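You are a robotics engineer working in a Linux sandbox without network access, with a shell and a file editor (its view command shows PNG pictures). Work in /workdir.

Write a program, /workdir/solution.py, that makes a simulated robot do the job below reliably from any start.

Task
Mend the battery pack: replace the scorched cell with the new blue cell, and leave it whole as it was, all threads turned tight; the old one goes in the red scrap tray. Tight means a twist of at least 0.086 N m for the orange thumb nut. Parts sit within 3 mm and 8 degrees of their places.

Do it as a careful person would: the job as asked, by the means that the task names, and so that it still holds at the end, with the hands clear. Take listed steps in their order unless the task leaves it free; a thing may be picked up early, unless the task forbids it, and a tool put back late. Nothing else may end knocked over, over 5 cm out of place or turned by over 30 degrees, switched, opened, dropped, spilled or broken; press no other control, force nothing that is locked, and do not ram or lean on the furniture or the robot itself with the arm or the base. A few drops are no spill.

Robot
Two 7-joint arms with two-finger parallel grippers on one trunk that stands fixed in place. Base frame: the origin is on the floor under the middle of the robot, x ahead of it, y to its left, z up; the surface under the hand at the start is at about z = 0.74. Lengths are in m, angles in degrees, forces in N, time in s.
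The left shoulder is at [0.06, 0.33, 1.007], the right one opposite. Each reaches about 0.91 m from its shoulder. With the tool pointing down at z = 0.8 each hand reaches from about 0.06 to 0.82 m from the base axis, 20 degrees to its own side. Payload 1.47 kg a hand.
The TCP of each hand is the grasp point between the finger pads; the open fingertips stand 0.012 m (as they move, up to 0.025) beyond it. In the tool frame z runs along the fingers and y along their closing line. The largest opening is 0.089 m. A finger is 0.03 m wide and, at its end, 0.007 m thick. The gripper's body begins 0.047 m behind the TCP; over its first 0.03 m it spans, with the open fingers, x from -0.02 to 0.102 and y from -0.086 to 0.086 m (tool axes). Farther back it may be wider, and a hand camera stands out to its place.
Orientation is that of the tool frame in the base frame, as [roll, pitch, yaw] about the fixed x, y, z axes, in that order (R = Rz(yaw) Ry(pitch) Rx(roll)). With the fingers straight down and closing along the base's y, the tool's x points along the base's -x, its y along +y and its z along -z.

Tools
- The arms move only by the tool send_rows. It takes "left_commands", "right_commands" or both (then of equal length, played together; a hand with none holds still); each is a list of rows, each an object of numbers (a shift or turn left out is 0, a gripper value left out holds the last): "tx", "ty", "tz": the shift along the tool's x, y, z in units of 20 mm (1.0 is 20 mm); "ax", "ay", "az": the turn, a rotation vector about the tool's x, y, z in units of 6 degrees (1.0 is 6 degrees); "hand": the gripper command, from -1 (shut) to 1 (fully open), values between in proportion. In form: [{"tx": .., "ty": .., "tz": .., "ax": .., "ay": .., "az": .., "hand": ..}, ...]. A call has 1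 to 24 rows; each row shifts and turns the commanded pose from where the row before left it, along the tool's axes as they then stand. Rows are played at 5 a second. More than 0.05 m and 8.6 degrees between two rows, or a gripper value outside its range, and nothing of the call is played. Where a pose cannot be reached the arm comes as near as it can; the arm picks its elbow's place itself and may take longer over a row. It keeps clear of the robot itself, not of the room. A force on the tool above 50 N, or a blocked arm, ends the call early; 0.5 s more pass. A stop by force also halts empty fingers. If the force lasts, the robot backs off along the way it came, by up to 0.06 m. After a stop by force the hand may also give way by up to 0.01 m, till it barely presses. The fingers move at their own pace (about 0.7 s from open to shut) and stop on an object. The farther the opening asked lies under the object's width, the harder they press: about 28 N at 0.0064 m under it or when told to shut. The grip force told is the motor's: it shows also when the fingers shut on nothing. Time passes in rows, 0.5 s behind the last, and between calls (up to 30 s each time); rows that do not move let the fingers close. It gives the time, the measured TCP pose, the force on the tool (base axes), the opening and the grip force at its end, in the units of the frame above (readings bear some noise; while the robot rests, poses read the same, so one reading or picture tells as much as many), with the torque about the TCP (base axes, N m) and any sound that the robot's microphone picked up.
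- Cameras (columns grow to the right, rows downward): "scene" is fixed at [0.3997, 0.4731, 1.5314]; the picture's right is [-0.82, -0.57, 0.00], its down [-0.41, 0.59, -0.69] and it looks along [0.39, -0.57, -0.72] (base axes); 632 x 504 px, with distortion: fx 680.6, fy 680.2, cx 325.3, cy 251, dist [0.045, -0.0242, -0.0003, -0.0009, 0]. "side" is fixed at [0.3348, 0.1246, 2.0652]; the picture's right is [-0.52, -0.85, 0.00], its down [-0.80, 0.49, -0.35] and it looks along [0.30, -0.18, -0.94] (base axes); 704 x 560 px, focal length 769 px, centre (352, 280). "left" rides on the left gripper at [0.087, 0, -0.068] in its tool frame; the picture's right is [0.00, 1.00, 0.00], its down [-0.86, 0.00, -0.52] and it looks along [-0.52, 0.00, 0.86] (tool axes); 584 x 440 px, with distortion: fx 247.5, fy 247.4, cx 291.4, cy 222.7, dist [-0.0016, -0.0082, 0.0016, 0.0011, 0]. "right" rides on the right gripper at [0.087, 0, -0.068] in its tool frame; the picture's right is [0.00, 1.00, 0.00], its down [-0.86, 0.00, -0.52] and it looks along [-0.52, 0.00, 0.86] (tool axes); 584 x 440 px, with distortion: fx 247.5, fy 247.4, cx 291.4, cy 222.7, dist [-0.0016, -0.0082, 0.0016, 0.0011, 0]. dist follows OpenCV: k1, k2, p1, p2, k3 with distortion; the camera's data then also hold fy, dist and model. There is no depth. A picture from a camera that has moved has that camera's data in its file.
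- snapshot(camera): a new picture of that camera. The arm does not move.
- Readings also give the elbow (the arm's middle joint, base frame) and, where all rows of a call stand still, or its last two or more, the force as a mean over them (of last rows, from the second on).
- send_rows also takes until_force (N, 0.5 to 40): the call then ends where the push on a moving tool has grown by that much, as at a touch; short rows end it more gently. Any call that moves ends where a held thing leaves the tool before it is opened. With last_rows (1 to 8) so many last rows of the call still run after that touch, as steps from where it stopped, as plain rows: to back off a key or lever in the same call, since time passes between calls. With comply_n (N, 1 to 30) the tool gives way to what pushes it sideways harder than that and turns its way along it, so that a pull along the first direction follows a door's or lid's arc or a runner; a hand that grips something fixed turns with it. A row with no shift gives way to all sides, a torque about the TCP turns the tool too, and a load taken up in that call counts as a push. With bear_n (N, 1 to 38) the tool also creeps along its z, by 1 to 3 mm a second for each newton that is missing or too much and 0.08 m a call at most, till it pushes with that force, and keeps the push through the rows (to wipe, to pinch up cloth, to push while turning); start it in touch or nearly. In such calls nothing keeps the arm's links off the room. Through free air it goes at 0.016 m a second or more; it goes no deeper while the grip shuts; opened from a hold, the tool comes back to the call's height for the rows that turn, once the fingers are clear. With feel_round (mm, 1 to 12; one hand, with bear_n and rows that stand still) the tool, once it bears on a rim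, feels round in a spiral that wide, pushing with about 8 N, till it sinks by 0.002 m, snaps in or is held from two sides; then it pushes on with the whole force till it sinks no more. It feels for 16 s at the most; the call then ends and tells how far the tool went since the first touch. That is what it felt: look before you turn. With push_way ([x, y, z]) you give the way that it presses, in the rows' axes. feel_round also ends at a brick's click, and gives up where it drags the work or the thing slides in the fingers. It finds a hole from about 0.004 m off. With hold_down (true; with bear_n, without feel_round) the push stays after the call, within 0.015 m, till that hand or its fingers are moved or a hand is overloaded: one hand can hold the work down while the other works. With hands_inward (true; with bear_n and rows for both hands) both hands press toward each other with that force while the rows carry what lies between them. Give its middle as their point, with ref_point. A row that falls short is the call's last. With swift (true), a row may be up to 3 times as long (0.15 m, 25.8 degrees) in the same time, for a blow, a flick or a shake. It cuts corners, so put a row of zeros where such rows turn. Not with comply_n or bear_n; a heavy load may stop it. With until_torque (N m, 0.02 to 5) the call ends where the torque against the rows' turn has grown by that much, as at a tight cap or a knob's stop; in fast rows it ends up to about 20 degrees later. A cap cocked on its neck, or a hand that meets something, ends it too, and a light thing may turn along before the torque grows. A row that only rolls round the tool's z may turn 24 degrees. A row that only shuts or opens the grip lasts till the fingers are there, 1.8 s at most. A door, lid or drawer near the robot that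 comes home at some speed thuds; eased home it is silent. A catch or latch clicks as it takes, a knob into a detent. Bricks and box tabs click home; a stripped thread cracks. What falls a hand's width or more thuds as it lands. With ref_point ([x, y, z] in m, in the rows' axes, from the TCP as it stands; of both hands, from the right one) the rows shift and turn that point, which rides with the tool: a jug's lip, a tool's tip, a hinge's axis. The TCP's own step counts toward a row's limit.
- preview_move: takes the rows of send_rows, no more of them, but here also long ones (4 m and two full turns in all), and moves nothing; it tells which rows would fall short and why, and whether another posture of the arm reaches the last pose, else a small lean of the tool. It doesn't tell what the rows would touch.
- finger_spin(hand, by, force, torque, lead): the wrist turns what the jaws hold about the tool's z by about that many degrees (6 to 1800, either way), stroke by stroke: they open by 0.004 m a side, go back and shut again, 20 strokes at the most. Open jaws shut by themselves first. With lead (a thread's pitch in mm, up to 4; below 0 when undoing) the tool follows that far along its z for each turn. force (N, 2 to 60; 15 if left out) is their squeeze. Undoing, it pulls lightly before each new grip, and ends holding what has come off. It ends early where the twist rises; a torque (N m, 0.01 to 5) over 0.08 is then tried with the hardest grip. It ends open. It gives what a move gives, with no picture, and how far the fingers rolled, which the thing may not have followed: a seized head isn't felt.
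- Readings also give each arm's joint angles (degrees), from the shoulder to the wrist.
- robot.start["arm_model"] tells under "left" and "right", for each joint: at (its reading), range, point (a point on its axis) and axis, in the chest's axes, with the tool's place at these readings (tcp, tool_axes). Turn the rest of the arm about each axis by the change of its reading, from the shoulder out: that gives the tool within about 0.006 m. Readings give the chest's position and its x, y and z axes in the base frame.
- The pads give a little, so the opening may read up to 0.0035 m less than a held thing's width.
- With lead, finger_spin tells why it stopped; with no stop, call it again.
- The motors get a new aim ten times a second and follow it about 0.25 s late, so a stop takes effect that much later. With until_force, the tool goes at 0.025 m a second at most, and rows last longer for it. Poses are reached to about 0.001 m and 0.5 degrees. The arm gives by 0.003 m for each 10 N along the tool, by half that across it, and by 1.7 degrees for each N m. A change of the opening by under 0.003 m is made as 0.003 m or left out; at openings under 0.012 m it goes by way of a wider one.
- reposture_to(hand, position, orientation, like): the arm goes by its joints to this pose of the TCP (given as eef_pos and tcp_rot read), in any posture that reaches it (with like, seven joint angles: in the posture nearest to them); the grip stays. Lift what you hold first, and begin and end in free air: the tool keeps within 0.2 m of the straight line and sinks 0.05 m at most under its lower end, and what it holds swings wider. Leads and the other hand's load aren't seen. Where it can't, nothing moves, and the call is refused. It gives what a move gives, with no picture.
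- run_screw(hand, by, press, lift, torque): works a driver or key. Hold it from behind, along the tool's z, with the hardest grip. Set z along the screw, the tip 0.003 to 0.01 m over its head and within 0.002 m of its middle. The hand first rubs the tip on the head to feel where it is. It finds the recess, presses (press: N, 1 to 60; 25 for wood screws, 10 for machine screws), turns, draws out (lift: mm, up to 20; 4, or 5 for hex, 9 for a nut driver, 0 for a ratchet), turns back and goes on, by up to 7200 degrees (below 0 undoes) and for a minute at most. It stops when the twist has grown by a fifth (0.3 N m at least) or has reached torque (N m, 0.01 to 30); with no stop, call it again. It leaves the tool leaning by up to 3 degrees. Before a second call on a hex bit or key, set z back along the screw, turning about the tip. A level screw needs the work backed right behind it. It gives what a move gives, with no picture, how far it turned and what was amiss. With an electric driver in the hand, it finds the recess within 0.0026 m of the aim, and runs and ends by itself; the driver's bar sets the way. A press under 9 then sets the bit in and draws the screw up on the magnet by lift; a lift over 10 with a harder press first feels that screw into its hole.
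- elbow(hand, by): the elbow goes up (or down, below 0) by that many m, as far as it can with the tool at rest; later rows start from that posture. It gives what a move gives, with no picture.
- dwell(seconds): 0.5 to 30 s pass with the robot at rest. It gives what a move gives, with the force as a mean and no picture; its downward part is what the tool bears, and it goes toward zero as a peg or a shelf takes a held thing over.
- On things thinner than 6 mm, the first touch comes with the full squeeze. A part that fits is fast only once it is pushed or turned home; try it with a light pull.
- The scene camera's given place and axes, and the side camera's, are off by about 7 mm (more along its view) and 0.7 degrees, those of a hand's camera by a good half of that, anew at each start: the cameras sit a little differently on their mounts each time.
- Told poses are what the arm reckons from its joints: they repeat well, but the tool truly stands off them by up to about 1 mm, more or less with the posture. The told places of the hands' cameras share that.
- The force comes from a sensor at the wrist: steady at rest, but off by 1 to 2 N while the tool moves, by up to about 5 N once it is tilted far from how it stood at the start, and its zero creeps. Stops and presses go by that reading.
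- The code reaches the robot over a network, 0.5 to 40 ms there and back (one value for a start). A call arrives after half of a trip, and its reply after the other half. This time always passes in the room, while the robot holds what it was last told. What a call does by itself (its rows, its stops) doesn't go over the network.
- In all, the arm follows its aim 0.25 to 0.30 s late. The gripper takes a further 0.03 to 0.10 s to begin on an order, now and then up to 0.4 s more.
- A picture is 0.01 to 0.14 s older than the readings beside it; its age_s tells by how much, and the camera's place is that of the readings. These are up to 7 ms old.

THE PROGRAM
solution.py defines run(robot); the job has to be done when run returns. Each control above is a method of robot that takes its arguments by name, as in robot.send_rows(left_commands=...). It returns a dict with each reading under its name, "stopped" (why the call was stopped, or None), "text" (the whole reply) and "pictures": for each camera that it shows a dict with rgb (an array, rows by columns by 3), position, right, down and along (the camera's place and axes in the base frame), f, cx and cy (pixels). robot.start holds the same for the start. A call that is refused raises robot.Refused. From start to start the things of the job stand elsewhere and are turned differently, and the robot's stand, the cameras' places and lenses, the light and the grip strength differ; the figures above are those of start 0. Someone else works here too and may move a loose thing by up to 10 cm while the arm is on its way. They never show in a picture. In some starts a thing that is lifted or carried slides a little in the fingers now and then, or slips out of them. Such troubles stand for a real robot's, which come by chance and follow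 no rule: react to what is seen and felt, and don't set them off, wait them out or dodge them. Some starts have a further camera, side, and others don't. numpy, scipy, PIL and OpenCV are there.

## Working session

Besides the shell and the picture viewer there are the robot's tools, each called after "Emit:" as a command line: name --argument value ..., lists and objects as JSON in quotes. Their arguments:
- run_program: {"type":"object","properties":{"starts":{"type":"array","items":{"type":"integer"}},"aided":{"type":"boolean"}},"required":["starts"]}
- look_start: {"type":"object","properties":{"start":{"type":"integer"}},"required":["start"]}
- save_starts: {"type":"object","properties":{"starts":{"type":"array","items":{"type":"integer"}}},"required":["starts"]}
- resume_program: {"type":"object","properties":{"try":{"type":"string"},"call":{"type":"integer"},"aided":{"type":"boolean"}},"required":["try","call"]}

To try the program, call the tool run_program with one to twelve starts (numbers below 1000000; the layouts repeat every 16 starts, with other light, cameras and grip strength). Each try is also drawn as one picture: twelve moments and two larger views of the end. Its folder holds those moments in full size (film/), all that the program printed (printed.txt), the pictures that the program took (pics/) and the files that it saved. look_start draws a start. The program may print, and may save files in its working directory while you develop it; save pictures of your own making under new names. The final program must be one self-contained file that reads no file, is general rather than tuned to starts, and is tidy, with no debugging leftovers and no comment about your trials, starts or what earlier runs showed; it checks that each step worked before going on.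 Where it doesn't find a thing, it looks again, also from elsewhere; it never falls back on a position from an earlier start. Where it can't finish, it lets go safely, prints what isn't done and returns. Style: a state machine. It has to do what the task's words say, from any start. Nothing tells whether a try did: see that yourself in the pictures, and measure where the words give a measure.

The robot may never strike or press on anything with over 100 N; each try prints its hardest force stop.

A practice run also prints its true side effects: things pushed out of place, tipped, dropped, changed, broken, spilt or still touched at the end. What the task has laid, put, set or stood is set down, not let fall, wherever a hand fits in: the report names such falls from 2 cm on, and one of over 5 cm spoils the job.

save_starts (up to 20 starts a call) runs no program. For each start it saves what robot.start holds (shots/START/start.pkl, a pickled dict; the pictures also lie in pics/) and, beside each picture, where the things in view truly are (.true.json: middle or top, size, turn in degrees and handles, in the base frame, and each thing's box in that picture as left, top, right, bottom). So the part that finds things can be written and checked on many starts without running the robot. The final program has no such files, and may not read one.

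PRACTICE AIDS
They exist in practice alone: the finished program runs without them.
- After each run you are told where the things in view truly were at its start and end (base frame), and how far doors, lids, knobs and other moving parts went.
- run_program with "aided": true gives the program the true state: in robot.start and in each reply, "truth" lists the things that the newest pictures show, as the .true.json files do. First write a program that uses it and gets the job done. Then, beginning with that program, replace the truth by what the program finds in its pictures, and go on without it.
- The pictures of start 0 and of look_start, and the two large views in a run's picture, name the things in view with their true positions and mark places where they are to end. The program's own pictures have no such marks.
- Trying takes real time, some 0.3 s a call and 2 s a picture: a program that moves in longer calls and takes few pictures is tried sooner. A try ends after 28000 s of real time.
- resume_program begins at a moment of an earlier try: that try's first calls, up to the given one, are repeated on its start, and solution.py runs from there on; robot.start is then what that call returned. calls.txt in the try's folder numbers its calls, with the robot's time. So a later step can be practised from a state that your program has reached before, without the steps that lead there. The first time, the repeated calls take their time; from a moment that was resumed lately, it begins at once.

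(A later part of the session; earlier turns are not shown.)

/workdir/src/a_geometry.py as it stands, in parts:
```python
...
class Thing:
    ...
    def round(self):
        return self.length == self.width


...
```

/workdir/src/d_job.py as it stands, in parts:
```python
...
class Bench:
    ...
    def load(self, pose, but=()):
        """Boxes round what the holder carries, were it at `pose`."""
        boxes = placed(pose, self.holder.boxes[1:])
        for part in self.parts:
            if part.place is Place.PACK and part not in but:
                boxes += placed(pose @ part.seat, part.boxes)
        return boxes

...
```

```bash
cd /workdir; cat src/d_job.py
```

```text
# ------------------------------------------------------------------------------ workbench

class Bench:
    """What is known of the table and the things on it, and the looking that keeps it true."""

    def __init__(self, robot):
        self.arms = [Arm(robot, "left"), Arm(robot, "right")]
        self.holder, self.scrap = make_holder(), make_scrap_tray()
        self.cover, self.board = make_cover(), make_board()
        self.nuts = [make_nut(-STUD_X), make_nut(STUD_X)]
        self.new_cell, self.old_cell = make_new_cell(), make_old_cell()
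        self.parts = [*self.nuts, self.cover, self.board, self.new_cell, self.old_cell]
        self.grid = map_grid(WORK_AREA)
        self.bare = np.zeros(self.grid.shape[:2], bool)     # where the bare mat has been seen

    def use(self, arm):
        for other in self.arms:
            if other is not arm:
                other.stand_by()
        return arm

    def pose_of(self, thing):
        if thing.place is Place.PACK:
            return self.holder.pose @ thing.seat
        for arm in self.arms:
            if arm.held is thing:
                return arm.pose @ arm.grasp
        return thing.pose

    def load(self, pose, but=()):
        """Boxes round what the holder carries, were it at `pose`."""
        boxes = placed(pose, self.holder.boxes[1:])
        for part in self.parts:
            if part.place is Place.PACK and part not in but:
                boxes += placed(pose @ part.seat, part.boxes)
        return boxes

    def standing(self, but=None):
        """Boxes round every known thing on the table."""
        boxes = []
        if but is not self.holder and self.holder.pose is not None:
            boxes += placed(self.holder.pose, self.holder.boxes[:1]) + self.load(self.holder.pose, [but])
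        for thing in (self.scrap, *self.parts):
            if thing is not but and thing.place in (Place.TABLE, Place.SCRAP) and thing.pose is not None:
                boxes += placed(thing.pose, thing.boxes if thing is not self.scrap else tray_boxes(thing))
        return boxes

    def obstacles(self, but=None):
        return np.vstack([box_points(box) for box in self.standing(but)])

    def in_hand(self, view):
        return [box for arm in self.arms if arm.held is not None and arm.mount is view.mount
                for box in placed(view.tool @ arm.grasp, arm.held.boxes)]

    def fit_standing(self, views, thing, start, reach=6.0):
        """Fit a thing that stands on the table or on a tray's floor."""
        others = self.standing(thing)

        def blockers(pose, view):
            return others + self.in_hand(view) + (self.load(pose) if thing is self.holder else [])

        if thing in (self.holder, self.scrap):
            trusted = any(arm.calibrated and arm.mount is views[0].mount for arm in self.arms)
            slack = ON_TABLE + (0.0, 0.0, 0.0 if trusted else 0.005, 0.0, 0.0, 0.0)
            return fit(views, thing.pieces, raised(start, TABLE - start[2, 3]), slack, blockers, reach)
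        loose = fit(views, thing.pieces, start, ON_TABLE + (0.0, 0.0, 0.002, 0.0, 0.0, 0.0), blockers, reach)
        floor = TABLE + (TRAY_FLOOR if loose.pose[2, 3] > TABLE + TRAY_FLOOR / 2 else 0.0)
        return fit(views, thing.pieces, raised(loose.pose, floor - loose.pose[2, 3]), ON_TABLE, blockers, 4.0)

    def spot(self, view, thing):
        """Look for a thing in one view, nearest its last place first; notes where it is."""
        def starts():
            if thing.pose is None:
                yield from guesses(view, thing, WORK_AREA, self.standing(thing) + self.in_hand(view))
                return
            if abs(thing.pose[2, 3] - TABLE) < 0.01:
                yield thing.pose
            area = [(max(low, middle - 0.25), min(high, middle + 0.25))
                    for middle, (low, high) in zip(thing.pose[:2, 3], WORK_AREA)]
            found = guesses(view, thing, area, self.standing(thing) + self.in_hand(view))
            for pose in sorted(found, key=lambda pose: apart(pose, thing.pose)):
                yield pose if pose[:2, 0] @ thing.pose[:2, 0] >= 0 else pose @ turn("z", 180.0)

        for start in starts():
            result = self.fit_standing([view], thing, start, reach=10.0)
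            if result.holds(support=0.6 if thing is self.scrap else 0.7, visible=0.25 if thing is self.holder else 0.4):
                thing.pose = result.pose
                return True
        return False

    def stations(self, arm):
        """Poses from which an arm's camera takes in its side of the table."""
        return [arm.drawn_in(hand_pose((x, y * arm.sign, 1.04), heading * arm.sign))
                for x, y, heading in ((0.40, 0.18, -160.0), (0.58, 0.14, -160.0), (0.56, 0.30, -110.0),
                                      (0.50, 0.10, 100.0))]

    def search(self, thing):
        """Look for a thing from above its last place, then all over the table."""
        arms = [arm for arm in self.arms if arm.held is not None] or self.arms
        plan = []
        if thing.pose is not None:
            x, y = thing.pose[:2, 3]
            arm = min(arms, key=lambda arm: arm.stretch(hand_pose((x, y, 1.0), 0.0)))
            plan += [(arm, arm.drawn_in(hand_pose((x, y, 1.0), heading * arm.sign)))
                     for heading in (-160.0, -70.0, 100.0)]
        for arm, pose in plan + [(arm, pose) for arm in arms for pose in self.stations(arm)]:
            self.use(arm).travel(pose)
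            if arm.held is None:
                arm.fingers(MAX_OPENING)
            if self.spot(arm.look(), thing):
                return
        raise Setback(f"the {thing.name} can't be found")

    def calibrate(self, arm):
        """Find how the camera sits on the hand from views all round the closed pack."""
        self.use(arm)
        views, start = [], self.holder.pose
        for heading, height in zip(np.linspace(-158.0, 134.0, 7) * arm.sign,
                                   (0.97, 0.91, 0.94, 0.91, 0.94, 0.91, 0.93)):
            pose = hand_pose((*start[:2, 3], height), heading) @ frame((0.015, 0.0, 0.0))
            arm.travel(arm.drawn_in(pose))
            views.append(arm.look())
        pieces = self.holder.pieces + [Piece(transform(nut.seat, NUT_HEAD), "orange") for nut in self.nuts]
        start = raised(start, TABLE - start[2, 3])
        for reach in (16.0, 4.0):
            result = fit(views, pieces, start, ON_TABLE,
                         lambda pose, view: placed(pose @ self.cover.seat, self.cover.boxes),
                         reach, calibrate=True)
            start = result.pose
            for view in views:
                view.mount = result.mount
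        if not result.holds():
            self.search(self.holder)
            raise Setback("the views of the pack don't agree")
        self.holder.pose, arm.mount, arm.calibrated = result.pose, result.mount, True
        return views

    def mat_evidence(self, view):
        return evidence(view, np.where(view.masks["mat"], 1.0, -1.0), self.grid, TABLE,
                        self.standing() + self.in_hand(view))

    def room_at(self, pose, thing):
        """The width of bare mat round a thing's footprint."""
        room = cv2.distanceTransform(np.pad(self.bare, 1).astype(np.uint8), cv2.DIST_L2, 3)[1:-1, 1:-1]
        cells = (transform(pose, box_points(thing.boxes[0]))[:, :2] - self.grid[0, 0]) / MAP_STEP
        cells = np.clip(np.round(cells).astype(int), 0, np.array(room.shape) - 1)
        return room[cells[:, 0], cells[:, 1]].min() * MAP_STEP

    def check_grasp(self, arm, view):
        """Measure how the held thing sits in the fingers now; it may have slid down or pitched."""
        thing, (shift, pitch) = arm.held, arm.held.play
        pads = view.tool @ frame((0.0, 0.0, 0.012))
        slack = np.array([shift, 0.0005, 0.004, 0.005, pitch, 0.005]) + 2e-5

        def attempt(slide, lean):
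            start = nudged(view.tool @ arm.grasp, np.array([0.0, 0.0, slide, 0.0, lean, 0.0]), pads)
            return fit([view], thing.pieces, start, slack, reach=7.0, pivot=pads)

        result = attempt(0.0, 0.0)
        if not result.holds(support=0.75):
            tries = [attempt(slide, lean) for slide in np.arange(-0.004, min(thing.height, 0.03), 0.004)
                     for lean in {-2 * pitch, 0.0, 2 * pitch}]
            result = max([result, *tries], key=lambda result: result.support)
        if not result.holds(support=0.45):
            raise Setback(f"the {thing.name} can't be made out between the fingers")
        arm.grasp = inverse(view.tool) @ result.pose


def tray_boxes(tray):
    """The four walls of a tray."""
    half = np.array([tray.length, tray.width]) / 2
    return [Box(turn("z", side), np.array([*low, 0.0]), np.array([*half, tray.height]))
            for side in (0.0, 180.0) for low in (half * (1, -1) - (0.003, 0), half * (-1, 1) - (0, 0.003))]


def clearance(tool, opening, obstacles):
    """The least distance from the hand to a set of points."""
    near = obstacles[np.linalg.norm(obstacles - tool[:3, 3], axis=1) < 0.22]
    boxes = placed(tool, finger_boxes(opening) + [palm_box(0.11)])
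    return min(box_distance(box, near).min() for box in boxes) if len(near) else 0.1


# -------------------------------------------------------------------------------- handling

class Handler:
    """Picking things up, setting them down and fitting them into the pack."""

    def __init__(self, bench):
        self.bench = bench

    def grips(self, thing, pose, pitch, in_pack):
        """The tool poses that grip a thing standing at `pose`."""
        free = thing.round and not (in_pack and thing not in self.bench.nuts)
        return [pose @ hand_pose((0.0, 0.0, thing.grip_height + 0.0003 * pitch), heading, pitch)
                for heading in np.arange(0.0, 360.0, 15.0 if free else 180.0)]

    def choose_grip(self, thing, onward):
        """The arm and the grip, in the thing's frame, that suit both ends of its way best.

        `onward(arm, grasp)` tells the stretch needed where the thing is to go."""
        bench, pose = self.bench, self.bench.pose_of(thing)
        obstacles, choices = bench.obstacles(thing), []
        for pitch in (0.0, 10.0, 20.0) if thing in (bench.new_cell, bench.old_cell) else (0.0,):
            for tool in self.grips(thing, pose, pitch, thing.place is Place.PACK):
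                room = 0.02 if thing.place is Place.PACK else clearance(tool, thing.opening, obstacles)
                for arm in bench.arms:
                    if room > 0.002 and arm.reaches(tool, MAX_STRETCH + 0.012):
                        there = onward(arm, inverse(tool) @ pose)
                        cost = (max(arm.stretch(tool), there, 0.56) + 10 * max(0.0, there - MAX_STRETCH)
                                + 0.002 * pitch + 4 * max(0.0, 0.02 - room) + 0.01 * arm.stretch(tool)
                                + 0.00002 * abs(arm.sign * arm.heading(tool) + 120.0))
                        choices.append((cost, arm, inverse(pose) @ tool))
        if not choices:
            raise Setback(f"no hand can get at the {thing.name}")
        return min(choices, key=lambda choice: choice[0])[1:]

    def pack_vantage(self, arm, tool):
        """A pose beside the pack, near the tool pose given, with the plate in plain view."""
        pose = self.bench.holder.pose
        across = pose[:3, 1] * np.sign(pose[:3, 1] @ (arm.shoulder - pose[:3, 3]))
        position = (*(pose[:3, 3] + 0.075 * across)[:2], max(arm.carry_height, 0.92))
        poses = [hand_pose(position, yaw_of(pose) + side) for side in (0.0, 180.0)]
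        return arm.drawn_in(min(poses, key=lambda pose: abs(arm.heading(pose) - arm.heading(tool))
                                + 1000 * (not arm.reaches(pose, 1.0))))

    def close_in(self, arm, target, tool_for):
        """Look at a standing thing from two sides, ending at the pose `tool_for()` over it.

        Returns the last view, or None if the thing wasn't where it was expected."""
        bench, before, tool = self.bench, target.pose, tool_for()
        if target is bench.holder:
            vantage = self.pack_vantage(arm, tool)
        else:
            heading = arm.heading(tool)
            vantage = arm.drawn_in(hand_pose((*tool[:2, 3], max(arm.carry_height, tool[2, 3] + 0.04)),
                                             heading - np.sign(heading) * 70.0))
        arm.travel(vantage)
        views = [arm.look()]
        if not bench.spot(views[0], target):
            bench.search(target)
            return None
        if apart(target.pose, before) > 0.02:
            return None
        if arm.held is not None:
            bench.check_grasp(arm, views[0])
        arm.travel(arm.drawn_in(tool_for()))
        views.append(arm.look())
        result = bench.fit_standing(views, target, target.pose)
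        if not result.holds(support=0.55):
            return None
        target.pose = result.pose
        return views[1]

    def hover_height(self, thing):
        """How far over its grip the hand waits, with the fingertips clear of everything."""
        top = STUD_TOP + 0.005 - thing.seat[2, 3] if thing.place is Place.PACK else thing.height
        return top + 0.040 - thing.grip_height

    def reach_for(self, thing, onward=lambda arm, grasp: 0.0):
        """Bring a hand's open fingers round a thing; returns the arm."""
        bench = self.bench
        target = bench.holder if thing.place is Place.PACK else thing
        if target.pose is None or abs(target.pose[2, 3] - TABLE) > 0.01:
            bench.search(target)
        for _ in range(5):
            arm, grip = self.choose_grip(thing, onward)
            bench.use(arm).fingers(thing.opening)
            if self.close_in(arm, target, lambda: raised(bench.pose_of(thing) @ grip, self.hover_height(thing))):
                tool = bench.pose_of(thing) @ grip
                arm.move(raised(tool, self.hover_height(thing) - 0.008))
                arm.feel(tool, force=4.0)
                if arm.pose[2, 3] - tool[2, 3] < 0.002:
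                    return arm
                arm.move(raised(tool, self.hover_height(thing)), step=0.01)
        raise Setback(f"the fingers can't be brought round the {thing.name}")

    def grip(self, arm, thing, squeeze=0.0):
        """Shut the fingers on a thing and check that it is between them."""
        arm.fingers(squeeze)
        if abs(arm.opening - thing.width) > 0.004:
            arm.fingers(thing.opening)
            raise Setback(f"the fingers missed the {thing.name}")

    def hold(self, arm, thing):
        """Note that the gripped thing now goes with the hand, centred by the fingers."""
        pose = self.bench.pose_of(thing)
        heading = arm.heading(arm.pose)
        if not thing.round:
            heading += 180.0 * (pose[:2, 0] @ arm.pose[:2, 0] < 0)
        arm.grasp = inverse(arm.pose) @ frame(pose[:3, 3]) @ turn("z", heading)
        arm.grasp[1, 3] = 0.0
        arm.held, thing.place = thing, Place.HAND

    def take(self, thing, onward=lambda arm, grasp: 0.0):
        """Pick a thing up from the table or out of the pack; returns the arm."""
        bench = self.bench
        in_pack = thing.place is Place.PACK
        rise = (STUD_TOP + 0.006 - thing.seat[2, 3]) if in_pack else 0.02
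        arm = self.reach_for(thing, onward)
        self.grip(arm, thing)
        self.hold(arm, thing)
        top = raised(arm.pose, rise)
        for _ in range(3):
            if not arm.feel(top, force=6.0):
                if in_pack:
                    bench.check_grasp(arm, arm.look())
                return arm
        self.lower(arm, arm.pose @ frame((0.0, 0.0, rise - (top - arm.pose)[2, 3])))
        self.let_go(arm, Place.PACK if in_pack else Place.TABLE)
        raise Setback(f"the {thing.name} doesn't come free")

    def lower(self, arm, tool, force=3.0):
        """Lower the hand until what it holds is borne; returns how far above `tool` that is."""
        for _ in range(3):
            before = arm.pose[2, 3]
            touched = arm.feel(raised(tool, -0.003), force, step=0.003)
            gap = arm.pose[2, 3] - tool[2, 3]
            if not touched or gap < 0.002 or before - arm.pose[2, 3] < 0.001:
                break
        return gap

    def let_go(self, arm, place):
        """Open the fingers and lift them clear."""
        thing, pose = arm.held, arm.pose @ arm.grasp
        arm.held, thing.place = None, place
        floor = TABLE + (TRAY_FLOOR if place is Place.SCRAP else 0.0)
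        thing.pose = frame((*pose[:2, 3], floor)) @ turn("z", yaw_of(pose))
        arm.fingers(thing.opening)
        arm.move(arm.drawn_in(raised(arm.pose, self.hover_height(thing))), step=0.012)

    def set_down(self, arm, pose, place):
        """Stand the held thing at a pose and see that it stays there."""
        bench, thing = self.bench, arm.held
        tool = pose @ inverse(arm.grasp)
        arm.travel(arm.drawn_in(raised(tool, 0.035)))
        arm.move(raised(tool, 0.012), step=0.01)
        if self.lower(arm, tool) > 0.005:
            arm.move(arm.drawn_in(raised(tool, 0.05)), step=0.01)
            raise Setback(f"something is in the way of the {thing.name}")
        self.let_go(arm, place)

    def parking_spot(self, arm, arms):
        """A bare spot near the pack for the held thing, where all the arms given get at it."""
        bench, thing = self.bench, arm.held
        obstacles = bench.obstacles(thing)
        wish = bench.holder.pose[:2, 3] + (-0.15, 0.10 * arm.sign)
        spots = bench.grid[::8, ::8][bench.bare[::8, ::8]]
        flip = 180.0 * (arm.grasp[0, 0] < 0)
        headings = np.array([-150.0, -90.0, 90.0] if thing.round else [-90.0, 90.0, -155.0]) * arm.sign
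        for margin in (1.0, 0.5):
            for x, y in spots[np.argsort(np.linalg.norm(spots - wish, axis=1))][:500]:
                for heading in headings:
                    pose = frame((x, y, TABLE)) @ turn("z", heading + flip)
                    tool = pose @ inverse(arm.grasp)
                    if (x > 0.32 and arm.reaches(tool) and all(each.stretch(tool) < 0.60 for each in arms)
                            and box_distance(placed(pose, thing.boxes)[0], obstacles).min() > 0.05 * margin
                            and clearance(tool, thing.opening, obstacles) > 0.015 * margin
                            and bench.room_at(pose, thing) > 0.03 * margin):
                        return pose
        raise Setback(f"there is no room on the table for the {thing.name}")

    def park(self, arm, arms=None):
        """Stand the held thing on a bare spot of the table."""
        bench, thing = self.bench, arm.held
        for _ in range(3):
            pose = self.parking_spot(arm, arms or [arm])
            tool = pose @ inverse(arm.grasp)
            arm.travel(raised(tool, arm.carry_height - tool[2, 3]))
            view = arm.look()
            bench.check_grasp(arm, view)
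            taken = cv2.erode((bench.mat_evidence(view) < -0.5).astype(np.uint8), np.ones((5, 5), np.uint8))
            bench.bare &= (taken == 0) | (np.linalg.norm(bench.grid - pose[:2, 3], axis=-1) > 0.11)
            if bench.room_at(pose, thing) > 0.012:
                break
        self.set_down(arm, pose, Place.TABLE)
        if not bench.spot(arm.look(), thing):
            raise Setback(f"the {thing.name} didn't stay where it was put")

    def seat_pose(self, arm, thing, grasp, lift=0.0):
        """The tool pose that brings a thing, held as `grasp`, to its seat in the pack."""
        seat = raised(self.bench.holder.pose @ thing.seat, lift)
        if thing in self.bench.nuts:
            poses = [frame(seat[:3, 3]) @ turn("z", -150.0 * arm.sign)]
        else:
            poses = [seat @ turn("z", side) for side in ((0.0, 180.0) if thing.round else (0.0,))]
        tools = [pose @ inverse(grasp) for pose in poses]
        return min(tools, key=lambda tool: round(arm.stretch(tool), 3) + 10 * (not arm.reaches(tool, 1.0))
                   + 1e-6 * arm.sign * arm.heading(tool))

    def seat_stretch(self, thing):
        def onward(arm, grasp):
            if thing.round:
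                grasp = grasp @ turn("z", yaw_of(inverse(grasp)))
            tool = self.seat_pose(arm, thing, grasp)
            return arm.stretch(tool) if arm.reaches(tool, 1.0) else 1.0
        return onward

    def install(self, thing, mouth, lift=0.0):
        """Fetch a thing and lower it onto its seat; `mouth` is the height, over that, at which it
        meets its guide. Returns the arm, still holding it."""
        bench = self.bench
        arm = self.take(thing, self.seat_stretch(thing))
        if self.seat_stretch(thing)(arm, arm.grasp) > MAX_STRETCH + 0.012:
            self.park(arm, bench.arms)
            arm = self.take(thing, self.seat_stretch(thing))
        clear = STUD_TOP + 0.006 - thing.seat[2, 3] - lift

        def tool_at(height, shift=(0.0, 0.0)):
            return frame((*shift, 0.0)) @ self.seat_pose(arm, thing, arm.grasp, lift + height)

        for shift in ((0.0, 0.0), (0.0, 0.0), (0.001, 0.0), (-0.001, 0.0), (0.0, 0.001), (0.0, -0.001)):
            view = self.close_in(arm, bench.holder, lambda: tool_at(clear))
            if view is None:
                continue
            bench.check_grasp(arm, view)
            arm.move(tool_at(clear, shift))
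            if clear - mouth > 0.012:
                arm.feel(tool_at(mouth + 0.005, shift), force=3.0)
            gap = self.lower(arm, tool_at(0.0, shift))
            if 0.0025 < gap < mouth + 0.003:
                arm.play([{"tx": 0.0}] * 15, bear_n=4.0, comply_n=1.0)
                gap = self.lower(arm, raised(arm.pose, tool_at(0.0)[2, 3] - arm.pose[2, 3]))
            if gap <= 0.0025:
                return arm
            arm.feel(raised(arm.pose, clear - gap), force=8.0)
        raise Setback(f"the {thing.name} doesn't go onto its seat")
```

```bash
cd /workdir; cat src/e_fsm.py; cat dev/hook.py; cat build.sh; cat dev/lg.sh; cat dev/held.py; cat dev/sv.py
```

```text
# --------------------------------------------------------------------------- state machine

class State(Enum):
    SURVEY = "finding the pack"
    CALIBRATE = "calibrating the hand cameras"
    UNDO_NUT = "taking the thumb nuts off"
    LIFT_COVER = "lifting the cover off"
    LIFT_BOARD = "lifting the contact board off"
    INSPECT_CELLS = "finding the scorched cell"
    SCRAP_CELL = "putting the scorched cell in the scrap tray"
    FIT_CELL = "fitting the new cell"
    FIT_BOARD = "refitting the contact board"
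    FIT_COVER = "refitting the cover"
    FIT_NUT = "putting the thumb nuts back on"
    TIGHTEN_NUT = "tightening the thumb nuts"
    CHECK = "checking the mended pack"
    DONE = "done"


class Job:
    """Each state has a method of its name that does the step and returns the next state."""

    TRIES_PER_STATE = 6
    STROKE = 240.0
    LIGHT_SQUEEZE = 0.014       # an opening at which the fingers press a nut with about 12 N
    SEATING_TORQUE = 0.05
    FINAL_TORQUE = 0.16         # well over the 0.086 N m asked for, as the sensor is noisy

    def __init__(self, robot):
        self.robot = robot
        self.bench = Bench(robot)
        self.handler = Handler(self.bench)
        self.views = {}
        self.tight = []

    def run(self):
        state, setbacks = State.SURVEY, dict.fromkeys(State, 0)
        while state is not State.DONE:
            try:
                self.empty_hands()
                state = getattr(self, state.name.lower())()
            except (Setback, self.robot.Refused) as setback:
                print(f"Setback while {state.value}: {setback}.")
                setbacks[state] += 1
                if setbacks[state] >= self.TRIES_PER_STATE:
                    self.give_up(state)
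                    return
        print("The pack is mended and the scorched cell is in the scrap tray.")

    def empty_hands(self):
        for arm in self.bench.arms:
            if arm.held is not None:
                self.handler.park(arm)

    def give_up(self, state):
        for arm in self.bench.arms:
            try:
                if arm.held is not None:
                    self.handler.park(arm)
                arm.stand_by()
            except (Setback, self.robot.Refused) as setback:
                print(f"While letting go: {setback}.")
        states = list(State)
        print("Not done: " + "; ".join(step.value for step in states[states.index(state):-1]) + ".")

    def survey(self):
        bench = self.bench
        for arm in bench.arms:
            self.views[arm] = []
            for pose in bench.stations(arm)[:2]:
                bench.use(arm).travel(pose)
                self.views[arm].append(arm.look())
        if not any(bench.spot(view, bench.holder) for arm in bench.arms[::-1] for view in self.views[arm]):
            bench.search(bench.holder)
        return State.CALIBRATE

    def calibrate(self):
        bench = self.bench
        for arm in bench.arms[::-1]:
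            if not arm.calibrated:
                self.views[arm] += bench.calibrate(arm)
        views = []
        for arm in bench.arms:
            for view in self.views[arm]:
                view.mount = arm.mount
                views.append(view)
                bench.bare |= bench.mat_evidence(view) > 0.5
        bench.bare = cv2.morphologyEx(bench.bare.astype(np.uint8), cv2.MORPH_CLOSE, np.ones((3, 3), np.uint8)) > 0
        for thing in (bench.new_cell, bench.scrap):
            if not any(bench.spot(view, thing) for view in views):
                bench.search(thing)
        return State.UNDO_NUT

    def stroke_pose(self, arm, nut, rise, clockwise):
        """The tool on a nut that stands `rise` over its seat, at the start of a stroke."""
        ends = sorted(np.array([-150.0, -150.0 + self.STROKE]) * arm.sign)
        position = self.bench.pose_of(nut)[:3, 3] + (0.0, 0.0, nut.grip_height + rise)
        return hand_pose(position, ends[1] if clockwise else ends[0])

    def regrip(self, arm, nut, rise, clockwise, squeeze):
        """Open, turn back to the start of a stroke, and grip the nut again on its axis."""
        tool = self.stroke_pose(arm, nut, rise, clockwise)
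        arm.fingers(nut.opening)
        back = arm.heading(arm.pose) - arm.heading(tool)
        if abs(back) > 8.0:
            arm.roll(back)
        arm.move(tool)
        self.handler.grip(arm, nut, squeeze)

    def undo_nut(self):
        bench, handler = self.bench, self.handler
        mounted = [nut for nut in bench.nuts if nut.place is Place.PACK]
        if not mounted:
            return State.LIFT_COVER
        nut = mounted[0]
        arm = handler.reach_for(nut)
        advance = THREAD_PITCH * self.STROKE / 360.0
        for stroke in range(1, 20):
            rise = min(THREAD_LENGTH, (stroke - 1) * advance)
            self.regrip(arm, nut, rise, clockwise=False, squeeze=0.0)
            arm.roll(-self.STROKE, feed=-min(advance, THREAD_LENGTH - rise))
            if stroke * advance > THREAD_LENGTH + THREAD_PITCH / 2:
                handler.hold(arm, nut)
                arm.grasp = raised(inverse(hand_pose((0.0, 0.0, nut.grip_height), 0.0)), 0.0)
                if not arm.feel(raised(arm.pose, 0.016), force=3.5, step=0.002):
                    handler.park(arm)
                    return State.UNDO_NUT
                arm.held, nut.place = None, Place.PACK
        arm.fingers(nut.opening)
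        raise Setback("the thumb nut doesn't come off")

    def lift_off(self, part):
        if part.place is Place.PACK:
            self.handler.park(self.handler.take(part))

    def lift_cover(self):
        self.lift_off(self.bench.cover)
        return State.LIFT_BOARD

    def lift_board(self):
        self.lift_off(self.bench.board)
        return State.INSPECT_CELLS

    def cell_tops(self):
        """The brightness of each socket's cell top, seen from over the open pack."""
        bench = self.bench
        arm = min(bench.arms, key=lambda arm: arm.stretch(hand_pose(bench.holder.pose[:3, 3], 0.0)))
        bench.use(arm).travel(arm.drawn_in(hand_pose((*bench.holder.pose[:2, 3], 0.92), -155.0 * arm.sign)))
        arm.fingers(MAX_OPENING)
        view = arm.look()
        if not bench.spot(view, bench.holder):
            bench.search(bench.holder)
            raise Setback("the pack has moved")
        caps = [transform(bench.holder.pose @ frame((x, 0.0, PLATE_TOP)), rod(0.011, 0.064, 0.064))
                for x in SOCKETS_X]
        if not view.sees(np.vstack(caps)).all():
            raise Setback("the cells aren't all in view")
        return np.array([np.median(view.values(view.image[..., 1], cap)) for cap in caps])

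    def inspect_cells(self):
        bench = self.bench
        tops = self.cell_tops()
        darkest, next_darkest = np.sort(tops)[:2]
        if darkest > 0.65 * next_darkest:
            raise Setback("no cell stands out as scorched")
        bench.old_cell.seat = bench.new_cell.seat = frame((SOCKETS_X[tops.argmin()], 0.0, PLATE_TOP))
        bench.old_cell.place = Place.PACK
        return State.SCRAP_CELL

    def scrap_pose(self, arm, grasp):
        """The tool pose that stands the held cell in the scrap tray, as near its middle as it reaches."""
        tray = self.bench.scrap.pose
        choices = []
        for x in (0.0, -0.03, 0.03):
            for y in (0.0, -0.018, 0.018):
                position = transform(tray, (x, y, TRAY_FLOOR))
                for heading in np.arange(-150.0, 135.0, 15.0) * arm.sign:
                    tool = frame(position) @ turn("z", heading) @ inverse(grasp)
                    choices.append((max(arm.stretch(tool), 0.60) + 0.5 * np.hypot(x, y)
                                    + 1e-5 * arm.sign * heading, tool))
        return min(choices, key=lambda choice: choice[0])[1]

    def scrap_cell(self):
        bench, handler, cell = self.bench, self.handler, self.bench.old_cell

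        def onward(arm, grasp):
            return arm.stretch(self.scrap_pose(arm, grasp @ turn("z", yaw_of(inverse(grasp)))))

        arm = handler.take(cell, onward)
        if onward(arm, arm.grasp) > MAX_STRETCH + 0.012:
            handler.park(arm, bench.arms)
            arm = handler.take(cell, onward)
        for _ in range(4):
            if handler.close_in(arm, bench.scrap, lambda: raised(self.scrap_pose(arm, arm.grasp), 0.06)):
                handler.set_down(arm, self.scrap_pose(arm, arm.grasp) @ arm.grasp, Place.SCRAP)
                return State.FIT_CELL
        raise Setback("the scrap tray can't be made out")

    def fit_cell(self):
        self.handler.let_go(self.handler.install(self.bench.new_cell, mouth=0.0135), Place.PACK)
        tops = self.cell_tops()
        if tops.min() < 0.65 * np.median(tops):
            raise Setback("the new cell doesn't show in its socket")
        return State.FIT_BOARD

    def fit_board(self):
        self.handler.let_go(self.handler.install(self.bench.board, mouth=0.030), Place.PACK)
        return State.FIT_COVER

    def fit_cover(self):
        self.handler.let_go(self.handler.install(self.bench.cover, mouth=0.019), Place.PACK)
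        return State.FIT_NUT

    def fit_nut(self):
        bench, handler = self.bench, self.handler
        loose = [nut for nut in bench.nuts[::-1] if nut.place is not Place.PACK]
        if not loose:
            return State.TIGHTEN_NUT
        nut = loose[0]
        arm = handler.install(nut, mouth=0.010, lift=THREAD_LENGTH)
        arm.held, nut.place = None, Place.PACK
        advance = THREAD_PITCH * self.STROKE / 360.0
        for stroke in range(16):
            self.regrip(arm, nut, max(0.0, THREAD_LENGTH - stroke * advance), True, self.LIGHT_SQUEEZE)
            if arm.roll(self.STROKE, feed=advance, until_torque=self.SEATING_TORQUE):
                break
        arm.fingers(nut.opening)
        arm.move(arm.drawn_in(raised(arm.pose, 0.03)), step=0.012)
        return State.FIT_NUT

    def tighten_nut(self):
        bench, handler = self.bench, self.handler
        loose = [nut for nut in bench.nuts if nut not in self.tight]
        if not loose:
            return State.CHECK
        nut = loose[0]
        arm = handler.reach_for(nut)
        stops = 0
        for _ in range(6):
            self.regrip(arm, nut, 0.0, clockwise=True, squeeze=0.0)
            stops += bool(arm.roll(72.0, step=3.0, until_torque=self.FINAL_TORQUE))
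            if stops == 2:
                self.tight.append(nut)
                break
        arm.fingers(nut.opening)
        arm.move(arm.drawn_in(raised(arm.pose, 0.03)), step=0.012)
        if nut not in self.tight:
            raise Setback("the thumb nut doesn't come tight")
        return State.TIGHTEN_NUT

    def check(self):
        for arm in self.bench.arms:
            arm.stand_by()
        return State.DONE


def run(robot):
    Job(robot).run()


# ===== development hook (not part of the final program) =====
import pickle as _pickle, sys as _sys, time as _time, traceback as _tb
np.set_printoptions(precision=2, suppress=True, linewidth=200)
_LOG = None; _TRUTH = []; _N = [0, 0]; _CTX = []
def _log(*a):
    print(*a, file=_LOG); _LOG.flush()
def _stack():
    f = _sys._getframe(2); out = []
    while f:
        n = f.f_code.co_name
        if not n.startswith(('_', '<')) and n not in ('run', 'play', 'call'): out.append(n)
        if n == 'run': break
        f = f.f_back
    return '/'.join(out[::-1])
class _Proxy:
    def __init__(s, robot): s._r = robot; s.start = robot.start; s.Refused = robot.Refused; s._last = robot.start
    def __getattr__(s, name):
        def call(**k):
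            r = getattr(s._r, name)(**k); _N[0] += 1
            if 'truth' in r and r['truth']: _TRUTH[:] = r['truth']
            if name == 'snapshot':
                if SAVE:
                    side = k['camera']; arm = [a for a in _JOB.bench.arms if a.side == side][0]
                    d = dict(r); d['tag'] = _stack(); d['state'] = {a: b for a, b in s._last.items() if a not in ('pictures', 'truth')}
                    d['mount'] = arm.mount; d['grasp'] = arm.grasp if arm.held else None; d['held'] = arm.held.name if arm.held else None
                    d['things'] = [(t.name, t.place.name, t.pose, t.seat) for t in [_JOB.bench.holder, _JOB.bench.scrap] + _JOB.bench.parts]
                    _pickle.dump(d, open('snap%03d_%s.pkl' % (_N[1], d['tag'].split('/')[0]), 'wb'))
                _log('#%d SNAP %d %s' % (_N[0], _N[1], _stack())); _N[1] += 1
                for arm in _JOB.bench.arms:
                    if arm.held is not None and _TRUTH: _log('   HELD', arm.held.name, _true(arm.held, arm.pose @ arm.grasp, arm.pose))
            elif 'left_eef_pos' in r:
                s._last = r; h = 'left' if 'left_commands' in k or k.get('hand') == 'left' else 'right'
                o = {a: b for a, b in k.items() if 'commands' not in a}
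                err = ''
                if _CTX: err = 'err %s' % ((np.array(r[h + '_eef_pos']) - _CTX.pop()[:3, 3]) * 1e3); _CTX.clear()
                ex = ' '.join(l[:70] for l in r['text'].split('\n') if not l.startswith(('left', 'right', 'chest', 'time')) or 'sound' in l)
                _log('#%d t%.0f %s %s n%d %s %s %s F%s Mz%s w%s g%s %s %s %s' % (_N[0], r['time'], h[0], _stack(), len(k.get(h + '_commands', [])), r[h + '_eef_pos'], r[h + '_tcp_rot'], err, r[h + '_contact_force'], r[h + '_moment'][2], r[h + '_gripper_width'], r[h + '_grip_force'], o or '', ex, 'q=' + ','.join('%d' % q for q in r[h + '_joint angles'])))
            return r
        return call
def _true(thing, pose, tool=None):
    key = {'new cell': 'blue cell'}.get(thing.name, thing.name)
    c = [t for t in _TRUTH if key in t['name'] and 'foot_top_z' in t]
    if not c: return ''
    mid = transform(pose, (0, 0, thing.height / 2 if thing.name != 'cell holder' else 0.0555))
    t = min(c, key=lambda t: np.linalg.norm(np.array(t['centre']) - mid))
    if tool is not None: return 'true-believed (tool axes) %s tilt %s yaw %.1f' % ((t['centre'] - mid) @ tool[:3, :3] * 1e3, t['tilt'], 0 if thing.round else (yaw_of(pose) - t['yaw'] + 90) % 180 - 90)
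    return 'TRUE-ERR %s yaw %.1f tilt %s' % ((mid - t['centre']) * 1e3, 0 if thing.round else (yaw_of(pose) - t['yaw'] + 90) % 180 - 90, t['tilt'])
def _wrap(cls, name, after=None, before=None):
    f = getattr(cls, name)
    def _w(*a, **k):
        b = before(*a, **k) if before else None
        r = f(*a, **k)
        if after: after(r, b, *a, **k)
        return r
    setattr(cls, name, _w)
_wrap(Arm, 'rows_to', before=lambda s, goal, step: _CTX.append(goal))
_wrap(Bench, 'fit_standing', after=lambda r, b, s, views, thing, *a, **k: _log('   fit', thing.name, len(views), 'sup %.2f vis %.2f' % (r.support, r.visible), np.round(r.pose[:3, 3] * 1e3, 1), 'yaw %.1f' % yaw_of(r.pose), _true(thing, r.pose)))
_wrap(Bench, 'check_grasp', before=lambda s, arm, view: arm.grasp.copy(), after=lambda r, b, s, arm, view: _log('   grasp', arm.held.name, 'change', (arm.grasp - b)[:3, 3] * 1e3, Rotation.from_matrix(arm.grasp[:3, :3] @ b[:3, :3].T).as_rotvec(degrees=True), 'now', arm.grasp[:3, 3] * 1e3, _true(arm.held, view.tool @ arm.grasp)))
_fit0 = fit
def fit(*a, **k):
    r = _fit0(*a, **k)
    if 'pivot' in k or k.get('calibrate'):
        d = inverse(a[0][0].tool) @ r.pose; d0 = inverse(a[0][0].tool) @ a[2]
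        _log('      f sup %.2f vis %.2f' % (r.support, r.visible), (d - d0)[:3, 3] * 1e3, Rotation.from_matrix(d[:3, :3] @ d0[:3, :3].T).as_rotvec(degrees=True), 'mount %s' % (r.mount[:3, 3] * 1e3) if k.get('calibrate') else '')
    return r
_si = Setback.__init__
def _init(s, *a): _si(s, *a); _log('!!!! SETBACK', *a)
Setback.__init__ = _init
SAVE = True
def run(robot):
    global _LOG, _JOB
    _LOG = open('log.txt', 'w')
    _JOB = Job(_Proxy(robot))
    try: _JOB.run()
    except Exception:
        _log(_tb.format_exc()); print(_tb.format_exc()[-900:])
    print('calls', _N)
#!/bin/bash
cd /workdir
cat src/a_geometry.py src/b_vision.py src/c_arm.py src/d_job.py src/e_fsm.py > solution.py
[ "$1" = final ] || cat dev/hook.py "$@" >> solution.py
python -c "import ast;ast.parse(open('solution.py').read())" && wc -l solution.py
#!/bin/bash
# lg.sh run from-pattern nlines
awk -v p="$2" '$0~p{f=1} f' /workdir/runs/$1*/log.txt | grep -v "${4:-^      f}" | head -${3:-40} | sed -E 's#(fit_board|fit_cell|fit_cover|fit_nut|undo_nut|scrap_cell|lift_cover|lift_board|tighten_nut)/##; s/ +/ /g; s/stopped in row ([0-9]+) \([a-z ]*\): /STOP\1 /' | cut -c1-${W:-220}
import sys,re,glob
for d in sorted(glob.glob('/workdir/runs/%s*'%sys.argv[1])):
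    out=[];last=None;t=0
    for l in open(d+'/log.txt'):
        m=re.match(r'#\d+ t(\d+)',l)
        if m: t=m.group(1)
        m=re.search(r'HELD (.*) true-believed \(tool axes\) \[(.*)\] tilt (\d+)',l)
        if m:
            v=[float(x) for x in m.group(2).split()]
            if max(map(abs,v))>1.6 or int(m.group(3))>1: out.append('%s@%s(%.1f,%.1f,%.1f)%s'%(m.group(1).split()[-1],t,*v,'T'+m.group(3) if int(m.group(3))>1 else ''))
        if 'slipped' in l: out.append('SLIP:%s@%s'%(l.split()[-6],t))
    print(d.split('/')[-1],' '.join(out)[:int(sys.argv[2]) if len(sys.argv)>2 else 600])
# helpers for snaps saved by the hook
exec(open('/workdir/dev/tv.py').read().split("if __name__")[0]); exec(open('/workdir/dev/ov.py').read())
MAKE={'thumb nut':lambda:make_nut(0),'cover':make_cover,'contact board':make_board,'new cell':make_new_cell,'scorched cell':make_old_cell,'scrap tray':make_scrap_tray,'cell holder':make_holder}
def snap(run,i):
    f=glob.glob(f'/workdir/runs/{run}*/snap{i:03d}_*.pkl')[0] if not str(run).endswith('.pkl') else run
    D=pickle.load(open(f,'rb')); v=load(f,D['mount']); v.D=D; return v
def tp(v,name,near=None):
    key={'new cell':'blue cell'}.get(name,name)
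    c=[t for t in v.truth if key in t['name'] and 'foot_top_z' in t]
    if not c: return None
    near=v.tool[:3,3] if near is None else near
    t=min(c,key=lambda t:np.linalg.norm(np.array(t['centre'])-near))
    return frame((*t['centre'][:2],t['foot_top_z'][0]))@turn('z',t['yaw'])
```

```bash
cd /workdir; for s in 7 11 13; do echo == $s; grep -n "leant" -B3 runs/020_start$s/log.txt | sed -E 's/ +/ /g' | cut -c1-330 | head -14; done; python - <<'E'
import pickle
d=pickle.load(open('/workdir/shots/0/start.pkl','rb'))
print(d['arm_model'])
E
```

```text
== 7
27- f sup 0.98 vis 0.71 [ 1.1 -1.78 -0.01] [-0. 0. -0.18] mount [ 88.72 -0.81 -69.03]
28- f sup 0.99 vis 0.71 [0. 0. 0.] [-0. -0. -0.03] mount [ 88.72 -0.86 -69.03]
29-#26 t38 r calibrate/calibrate/use/stand_by/travel/move n24 [0.4097, -0.3156, 1.0179] [-179.7, 0.4, 55.1] err [ 49.7 124.4 -42.1] F[-0.1, 0.3, -0.2] Mz-0.01 w0.0888 g0.0 q=69,-44,-50,130,-32,83,-21
30:#27 t41 r calibrate/calibrate/use/stand_by/travel/move n13 [0.3594, -0.4383, 1.0625] [-179.6, -0.1, 150.0] F[0.0, 0.0, -0.2] Mz-0.01 w0.0888 g0.1 the right forearm leant on something, up to 24 N q=75,-74,-45,124,-48,114,-114
31:#28 t43 l calibrate/calibrate/travel/lift_elbow n0 [0.3591, 0.44, 1.0595] [-179.8, -0.1, -149.8] F[0.0, -0.4, 0.2] Mz-0.01 w0.0888 g0.0 {'hand': 'left', 'by': 0.3} the right forearm leant on something, up to 25 N q=-3,-32,-12,130,-6,81,-163
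32:#29 t48 l calibrate/calibrate/travel/move n23 [0.5014, -0.0646, 0.968] [180.0, 0.1, -158.0] err [-0.62 -0.25 -2. ] F[0.0, -0.3, 0.3] Mz0.01 w0.0888 g0.0 the right forearm leant on something, up to 22 N q=26,25,20,84,-9,71,-110
33-#30 SNAP 11 calibrate/calibrate/look
34:#31 t50 l calibrate/calibrate/travel/move n8 [0.5111, -0.0725, 0.9105] [179.8, 0.1, -109.6] err [0.14 0.39 0.5 ] F[0.1, -0.3, 0.4] Mz0.0 w0.0888 g0.1 the right forearm leant on something, up to 19 N q=31,29,12,86,-6,64,-63
35-#32 SNAP 12 calibrate/calibrate/look
36:#33 t52 l calibrate/calibrate/travel/move n8 [0.5229, -0.0717, 0.9412] [180.0, -0.1, -60.4] err [-0.38 0.11 1.2 ] F[0.0, 0.0, -0.1] Mz0.01 w0.0888 g0.1 the right forearm leant on something, up to 18 N q=37,29,5,81,-2,69,-17
37-#34 SNAP 13 calibrate/calibrate/look
38:#35 t55 l calibrate/calibrate/travel/move n8 [0.5304, -0.0615, 0.909] [179.9, -0.1, -12.3] err [-0.2 0.35 -1. ] F[-0.1, -0.6, 0.1] Mz0.01 w0.0888 g0.1 the right forearm leant on something, up to 18 N q=41,30,-2,85,1,64,26
39-#36 SNAP 14 calibrate/calibrate/look
40:#37 t57 l calibrate/calibrate/travel/move n8 [0.5277, -0.0494, 0.9396] [-180.0, 0.0, 37.0] err [-0.26 0.37 -0.4 ] F[0.1, -0.4, 0.0] Mz0.01 w0.0888 g0.1 the right forearm leant on something, up to 19 N q=47,27,-10,85,5,68,73
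== 11
30- f sup 0.94 vis 0.71 [ 0. 0.01 -0. ] [ 0. 0. -0.04] mount [ 79.37 -1.8 -65.61]
31-#26 t36 r calibrate/calibrate/use/stand_by/travel/lift_elbow n0 [0.6223, 0.0245, 0.9304] [180.0, 0.0, -133.8] F[0.4, -0.2, 0.5] Mz-0.01 w0.0888 g0.1 {'hand': 'right', 'by': 0.3} q=48,45,-28,60,20,77,156
32-#27 t41 r calibrate/calibrate/use/stand_by/travel/move n24 [0.4464, -0.2837, 1.0168] [179.8, -0.1, 55.3] err [ 86.4 156.3 -43.2] F[0.2, 0.1, 0.6] Mz-0.01 w0.0888 g0.1 q=37,-19,-26,126,-9,71,-40
33:#28 t44 r calibrate/calibrate/use/stand_by/travel/move n13 [0.3833, -0.3941, 1.0481] [-180.0, 0.2, 122.9] F[0.1, 0.5, 0.3] Mz-0.01 w0.0888 g0.0 the right forearm leant on something, up to 20 N stops so far: 1 stopped in row 10 (right hand): the arm was blocked (forearm on someth q=44,-41,-39,129,-25,85,-108
34-!!!! SETBACK the right hand didn't get where it was sent
35:#29 t45 r calibrate/calibrate/use/stand_by/travel/lift_elbow n0 [0.3836, -0.3942, 1.0475] [-180.0, 0.1, 122.7] F[0.6, 0.5, 0.2] Mz0.0 w0.0888 g0.0 {'hand': 'right', 'by': 0.3} the right forearm leant on something, up to 14 N stops so far: 1 q=-5,-29,-4,131,-2,78,-131
== 13
28- f sup 0.99 vis 0.92 [ 0.01 -0. -0. ] [ 0. -0. 0.02] mount [ 82.94 -1.47 -64.48]
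29-#25 t35 r calibrate/calibrate/use/stand_by/travel/lift_elbow n0 [0.5249, 0.0517, 0.9299] [-179.8, 0.1, -133.9] F[-0.1, 0.1, 0.2] Mz0.0 w0.0889 g0.1 {'hand': 'right', 'by': 0.3} q=58,29,-24,86,12,67,165
30-#26 t40 r calibrate/calibrate/use/stand_by/travel/move n24 [0.4151, -0.2768, 1.016] [-179.5, -0.1, 55.7] err [ 55.1 163.2 -44. ] F[0.0, 0.5, -0.2] Mz0.0 w0.0889 g0.2 q=48,-28,-33,130,-15,74,-33
31:#27 t43 r calibrate/calibrate/use/stand_by/travel/move n13 [0.3943, -0.343, 1.0332] [-179.8, 0.0, 93.8] F[0.0, 0.0, 0.1] Mz0.0 w0.0889 g0.1 the right forearm leant on something, up to 26 N stops so far: 1 stopped in row 7 (right hand): the arm was blocked (forearm on somethi q=49,-38,-38,131,-23,81,-73
{'left': {'at': [39.11, -17.06, -14.62, 119.19, -4.28, 77.33, -153.86], 'range': [[-175.0, 175.0], [-116.0, 118.0], [-175.0, 175.0], [-3.0, 181.0], [-175.0, 175.0], [-95.0, 178.0], [-175.0, 175.0]], 'point': [[0.06, 0.33, 0.0], [0.06, 0.33, 0.0], [-0.0067, 0.3842, 0.2801], [0.0393, 0.3639, 0.295], [0.3573, 0.2149, 0.2956], [0.3573, 0.2149, 0.2956], [0.4257, 0.1814, 0.1987]], 'axis': [[0.0, 0.0, -1.0], [0.6308, 0.776, 0.0], [0.2277, -0.1851, -0.956], [0.4231, 0.9031, -0.0741], [-0.8767, 0.4287, 0.2183], [0.439, 0.8985, -0.0013], [-0.0004, 0.0016, 1.0]], 'slides': [False, False, False, False, False, False, False], 'tcp': [0.4257, 0.1812, 0.0489], 'tool_axes': [[-1.0, -0.0017, -0.0004], [-0.0017, 1.0, -0.0016], [0.0004, -0.0016, -1.0]]}, 'right': {'at': [65.11, -28.42, -25.06, 113.03, -11.64, 93.0, -137.85], 'range': [[-175.0, 175.0], [-116.0, 118.0], [-175.0, 175.0], [-3.0, 181.0], [-175.0, 175.0], [-95.0, 178.0], [-175.0, 175.0]], 'point': [[0.06, -0.33, 0.0], [0.06, -0.33, 0.0], [0.0013, -0.4565, 0.2577], [0.0391, -0.4279, 0.2803], [0.3003, -0.2127, 0.3742], [0.3003, -0.2127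, 0.3742], [0.3567, -0.1617, 0.2772]], 'axis': [[0.0, 0.0, 1.0], [-0.9071, 0.4209, 0.0], [-0.2003, -0.4317, 0.8795], [-0.6649, 0.7192, 0.2016], [0.7406, 0.6699, 0.0527], [-0.6708, 0.7416, 0.0], [0.0002, 0.0002, -1.0]], 'slides': [False, False, False, False, False, False, False], 'tcp': [0.3567, -0.1617, 0.1274], 'tool_axes': [[-1.0, 0.0003, -0.0002], [0.0003, 1.0, 0.0002], [0.0002, 0.0002, -1.0]]}}
```

```bash
cd /workdir; cat > dev/fk.py <<'E'
import pickle, numpy as np
from scipy.spatial.transform import Rotation as R
np.set_printoptions(precision=3,suppress=True,linewidth=200)
def fk(model,q,chest=np.array([0,0,1.007])):
    T=np.eye(4); pts=[]
    for at,p,a,qq in zip(model['at'],model['point'],model['axis'],q):
        p=np.array(p);a=np.array(a);a=a/np.linalg.norm(a)
        pts.append(T[:3,:3]@p+T[:3,3]+chest)
        M=np.eye(4);M[:3,:3]=R.from_rotvec(a*np.radians(qq-at)).as_matrix();M[:3,3]=p-M[:3,:3]@p
        T=T@M
    tcp=T[:3,:3]@np.array(model['tcp'])+T[:3,3]+chest
    return np.array(pts),tcp
if __name__=='__main__':
    for s,q in ((7,(75,-74,-45,124,-48,114,-114)),(7,(69,-44,-50,130,-32,83,-21)),(11,(44,-41,-39,129,-25,85,-108)),(11,(-5,-29,-4,131,-2,78,-131)),(13,(49,-38,-38,131,-23,81,-73))):
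        d=pickle.load(open(f'/workdir/shots/{s}/start.pkl','rb'))
        p,t=fk(d['arm_model']['right'],q); print(s,q,'elbow',p[2],p[3],'wrist',p[4],'tcp',t)
    for s in range(16):
        d=pickle.load(open(f'/workdir/shots/{s}/start.pkl','rb'))
        print(s,{k:np.round(v['position'],2).tolist() for k,v in d['pictures'].items() if k in('scene','side')},d['right_elbow'],d['left_elbow'])
E
python dev/fk.py; grep -c leant runs/0*/log.txt | grep -v ":0"
```

```text
7 (75, -74, -45, 124, -48, 114, -114) elbow [-0.013 -0.602  1.088] [ 0.026 -0.602  1.123] wrist [ 0.297 -0.482  1.311] tcp [ 0.36  -0.437  1.064]
7 (69, -44, -50, 130, -32, 83, -21) elbow [-0.013 -0.52   1.218] [ 0.033 -0.512  1.241] wrist [ 0.348 -0.358  1.265] tcp [ 0.412 -0.316  1.018]
11 (44, -41, -39, 129, -25, 85, -108) elbow [-0.078 -0.464  1.228] [-0.033 -0.466  1.255] wrist [ 0.311 -0.409  1.298] tcp [ 0.387 -0.392  1.052]
11 (-5, -29, -4, 131, -2, 78, -131) elbow [-0.082 -0.318  1.263] [-0.036 -0.325  1.289] wrist [ 0.311 -0.377  1.293] tcp [ 0.386 -0.388  1.046]
13 (49, -38, -38, 131, -23, 81, -73) elbow [-0.058 -0.466  1.238] [-0.013 -0.463  1.263] wrist [ 0.324 -0.366  1.282] tcp [ 0.397 -0.339  1.036]
0 {'scene': [0.4, 0.47, 1.53], 'side': [0.33, 0.12, 2.07]} [0.0388, -0.428, 1.2871] [0.0391, 0.364, 1.302]
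1 {'scene': [0.4, 0.51, 1.42], 'side': [0.33, -0.11, 1.72]} [0.082, -0.5318, 1.2239] [0.053, 0.3482, 1.304]
2 {'scene': [0.24, 0.66, 1.83], 'side': [0.31, 0.06, 2.06]} [0.0759, -0.3551, 1.303] [0.0811, 0.4868, 1.259]
3 {'scene': [0.87, -0.55, 1.5], 'side': [0.28, -0.05, 1.68]} [0.07, -0.475, 1.267] [0.092, 0.4052, 1.2931]
4 {'scene': [0.33, 0.61, 1.46], 'side': [0.35, 0.02, 1.68]} [0.1971, -0.2949, 1.269] [0.048, 0.4959, 1.2539]
5 {'scene': [0.07, 0.88, 1.53], 'side': [0.53, 0.03, 1.75]} [0.0781, -0.3839, 1.2991] [0.03, 0.4679, 1.269]
6 {'scene': [0.35, -0.53, 1.56], 'side': [0.14, 0.09, 2.02]} [0.0829, -0.4461, 1.28] [0.0799, 0.4011, 1.2951]
7 {'scene': [0.24, 0.53, 1.42], 'side': [0.34, -0.22, 1.73]} [0.0569, -0.4919, 1.2568] [0.0751, 0.3611, 1.303]
8 {'scene': [0.26, 0.66, 1.38], 'side': [0.42, 0.11, 1.72]} [0.0591, -0.3281, 1.3052] [0.0228, 0.4219, 1.288]
9 {'scene': [0.32, -0.61, 1.5], 'side': [0.44, -0.06, 1.72]} [0.0721, -0.463, 1.273] [0.0851, 0.3131, 1.3031]
10 {'scene': [0.78, 0.31, 1.58], 'side': [0.38, -0.21, 1.74]} [0.064, -0.48, 1.264] [0.075, 0.344, 1.3039]
11 {'scene': [0.24, 0.66, 1.37], 'side': [0.42, 0.04, 1.73]} [0.0759, -0.3341, 1.304] [0.085, 0.4799, 1.263]
12 {'scene': [0.38, 0.45, 1.43], 'side': [0.36, -0.17, 1.69]} [0.0479, -0.4499, 1.2789] [0.05, 0.3369, 1.3041]
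13 {'scene': [0.05, 0.76, 1.82], 'side': [0.34, -0.11, 1.74]} [0.079, -0.3198, 1.3041] [0.0149, 0.4481, 1.2769]
14 {'scene': [0.32, 0.63, 1.37], 'side': [0.56, 0.06, 1.76]} [0.0701, -0.4701, 1.2698] [0.092, 0.4049, 1.293]
15 {'scene': [0.42, -0.62, 1.56], 'side': [0.39, 0.07, 1.7]} [0.0539, -0.4949, 1.255] [0.0399, 0.3592, 1.3028]
runs/020_start11/log.txt:2
runs/020_start13/log.txt:1
runs/020_start7/log.txt:85
```

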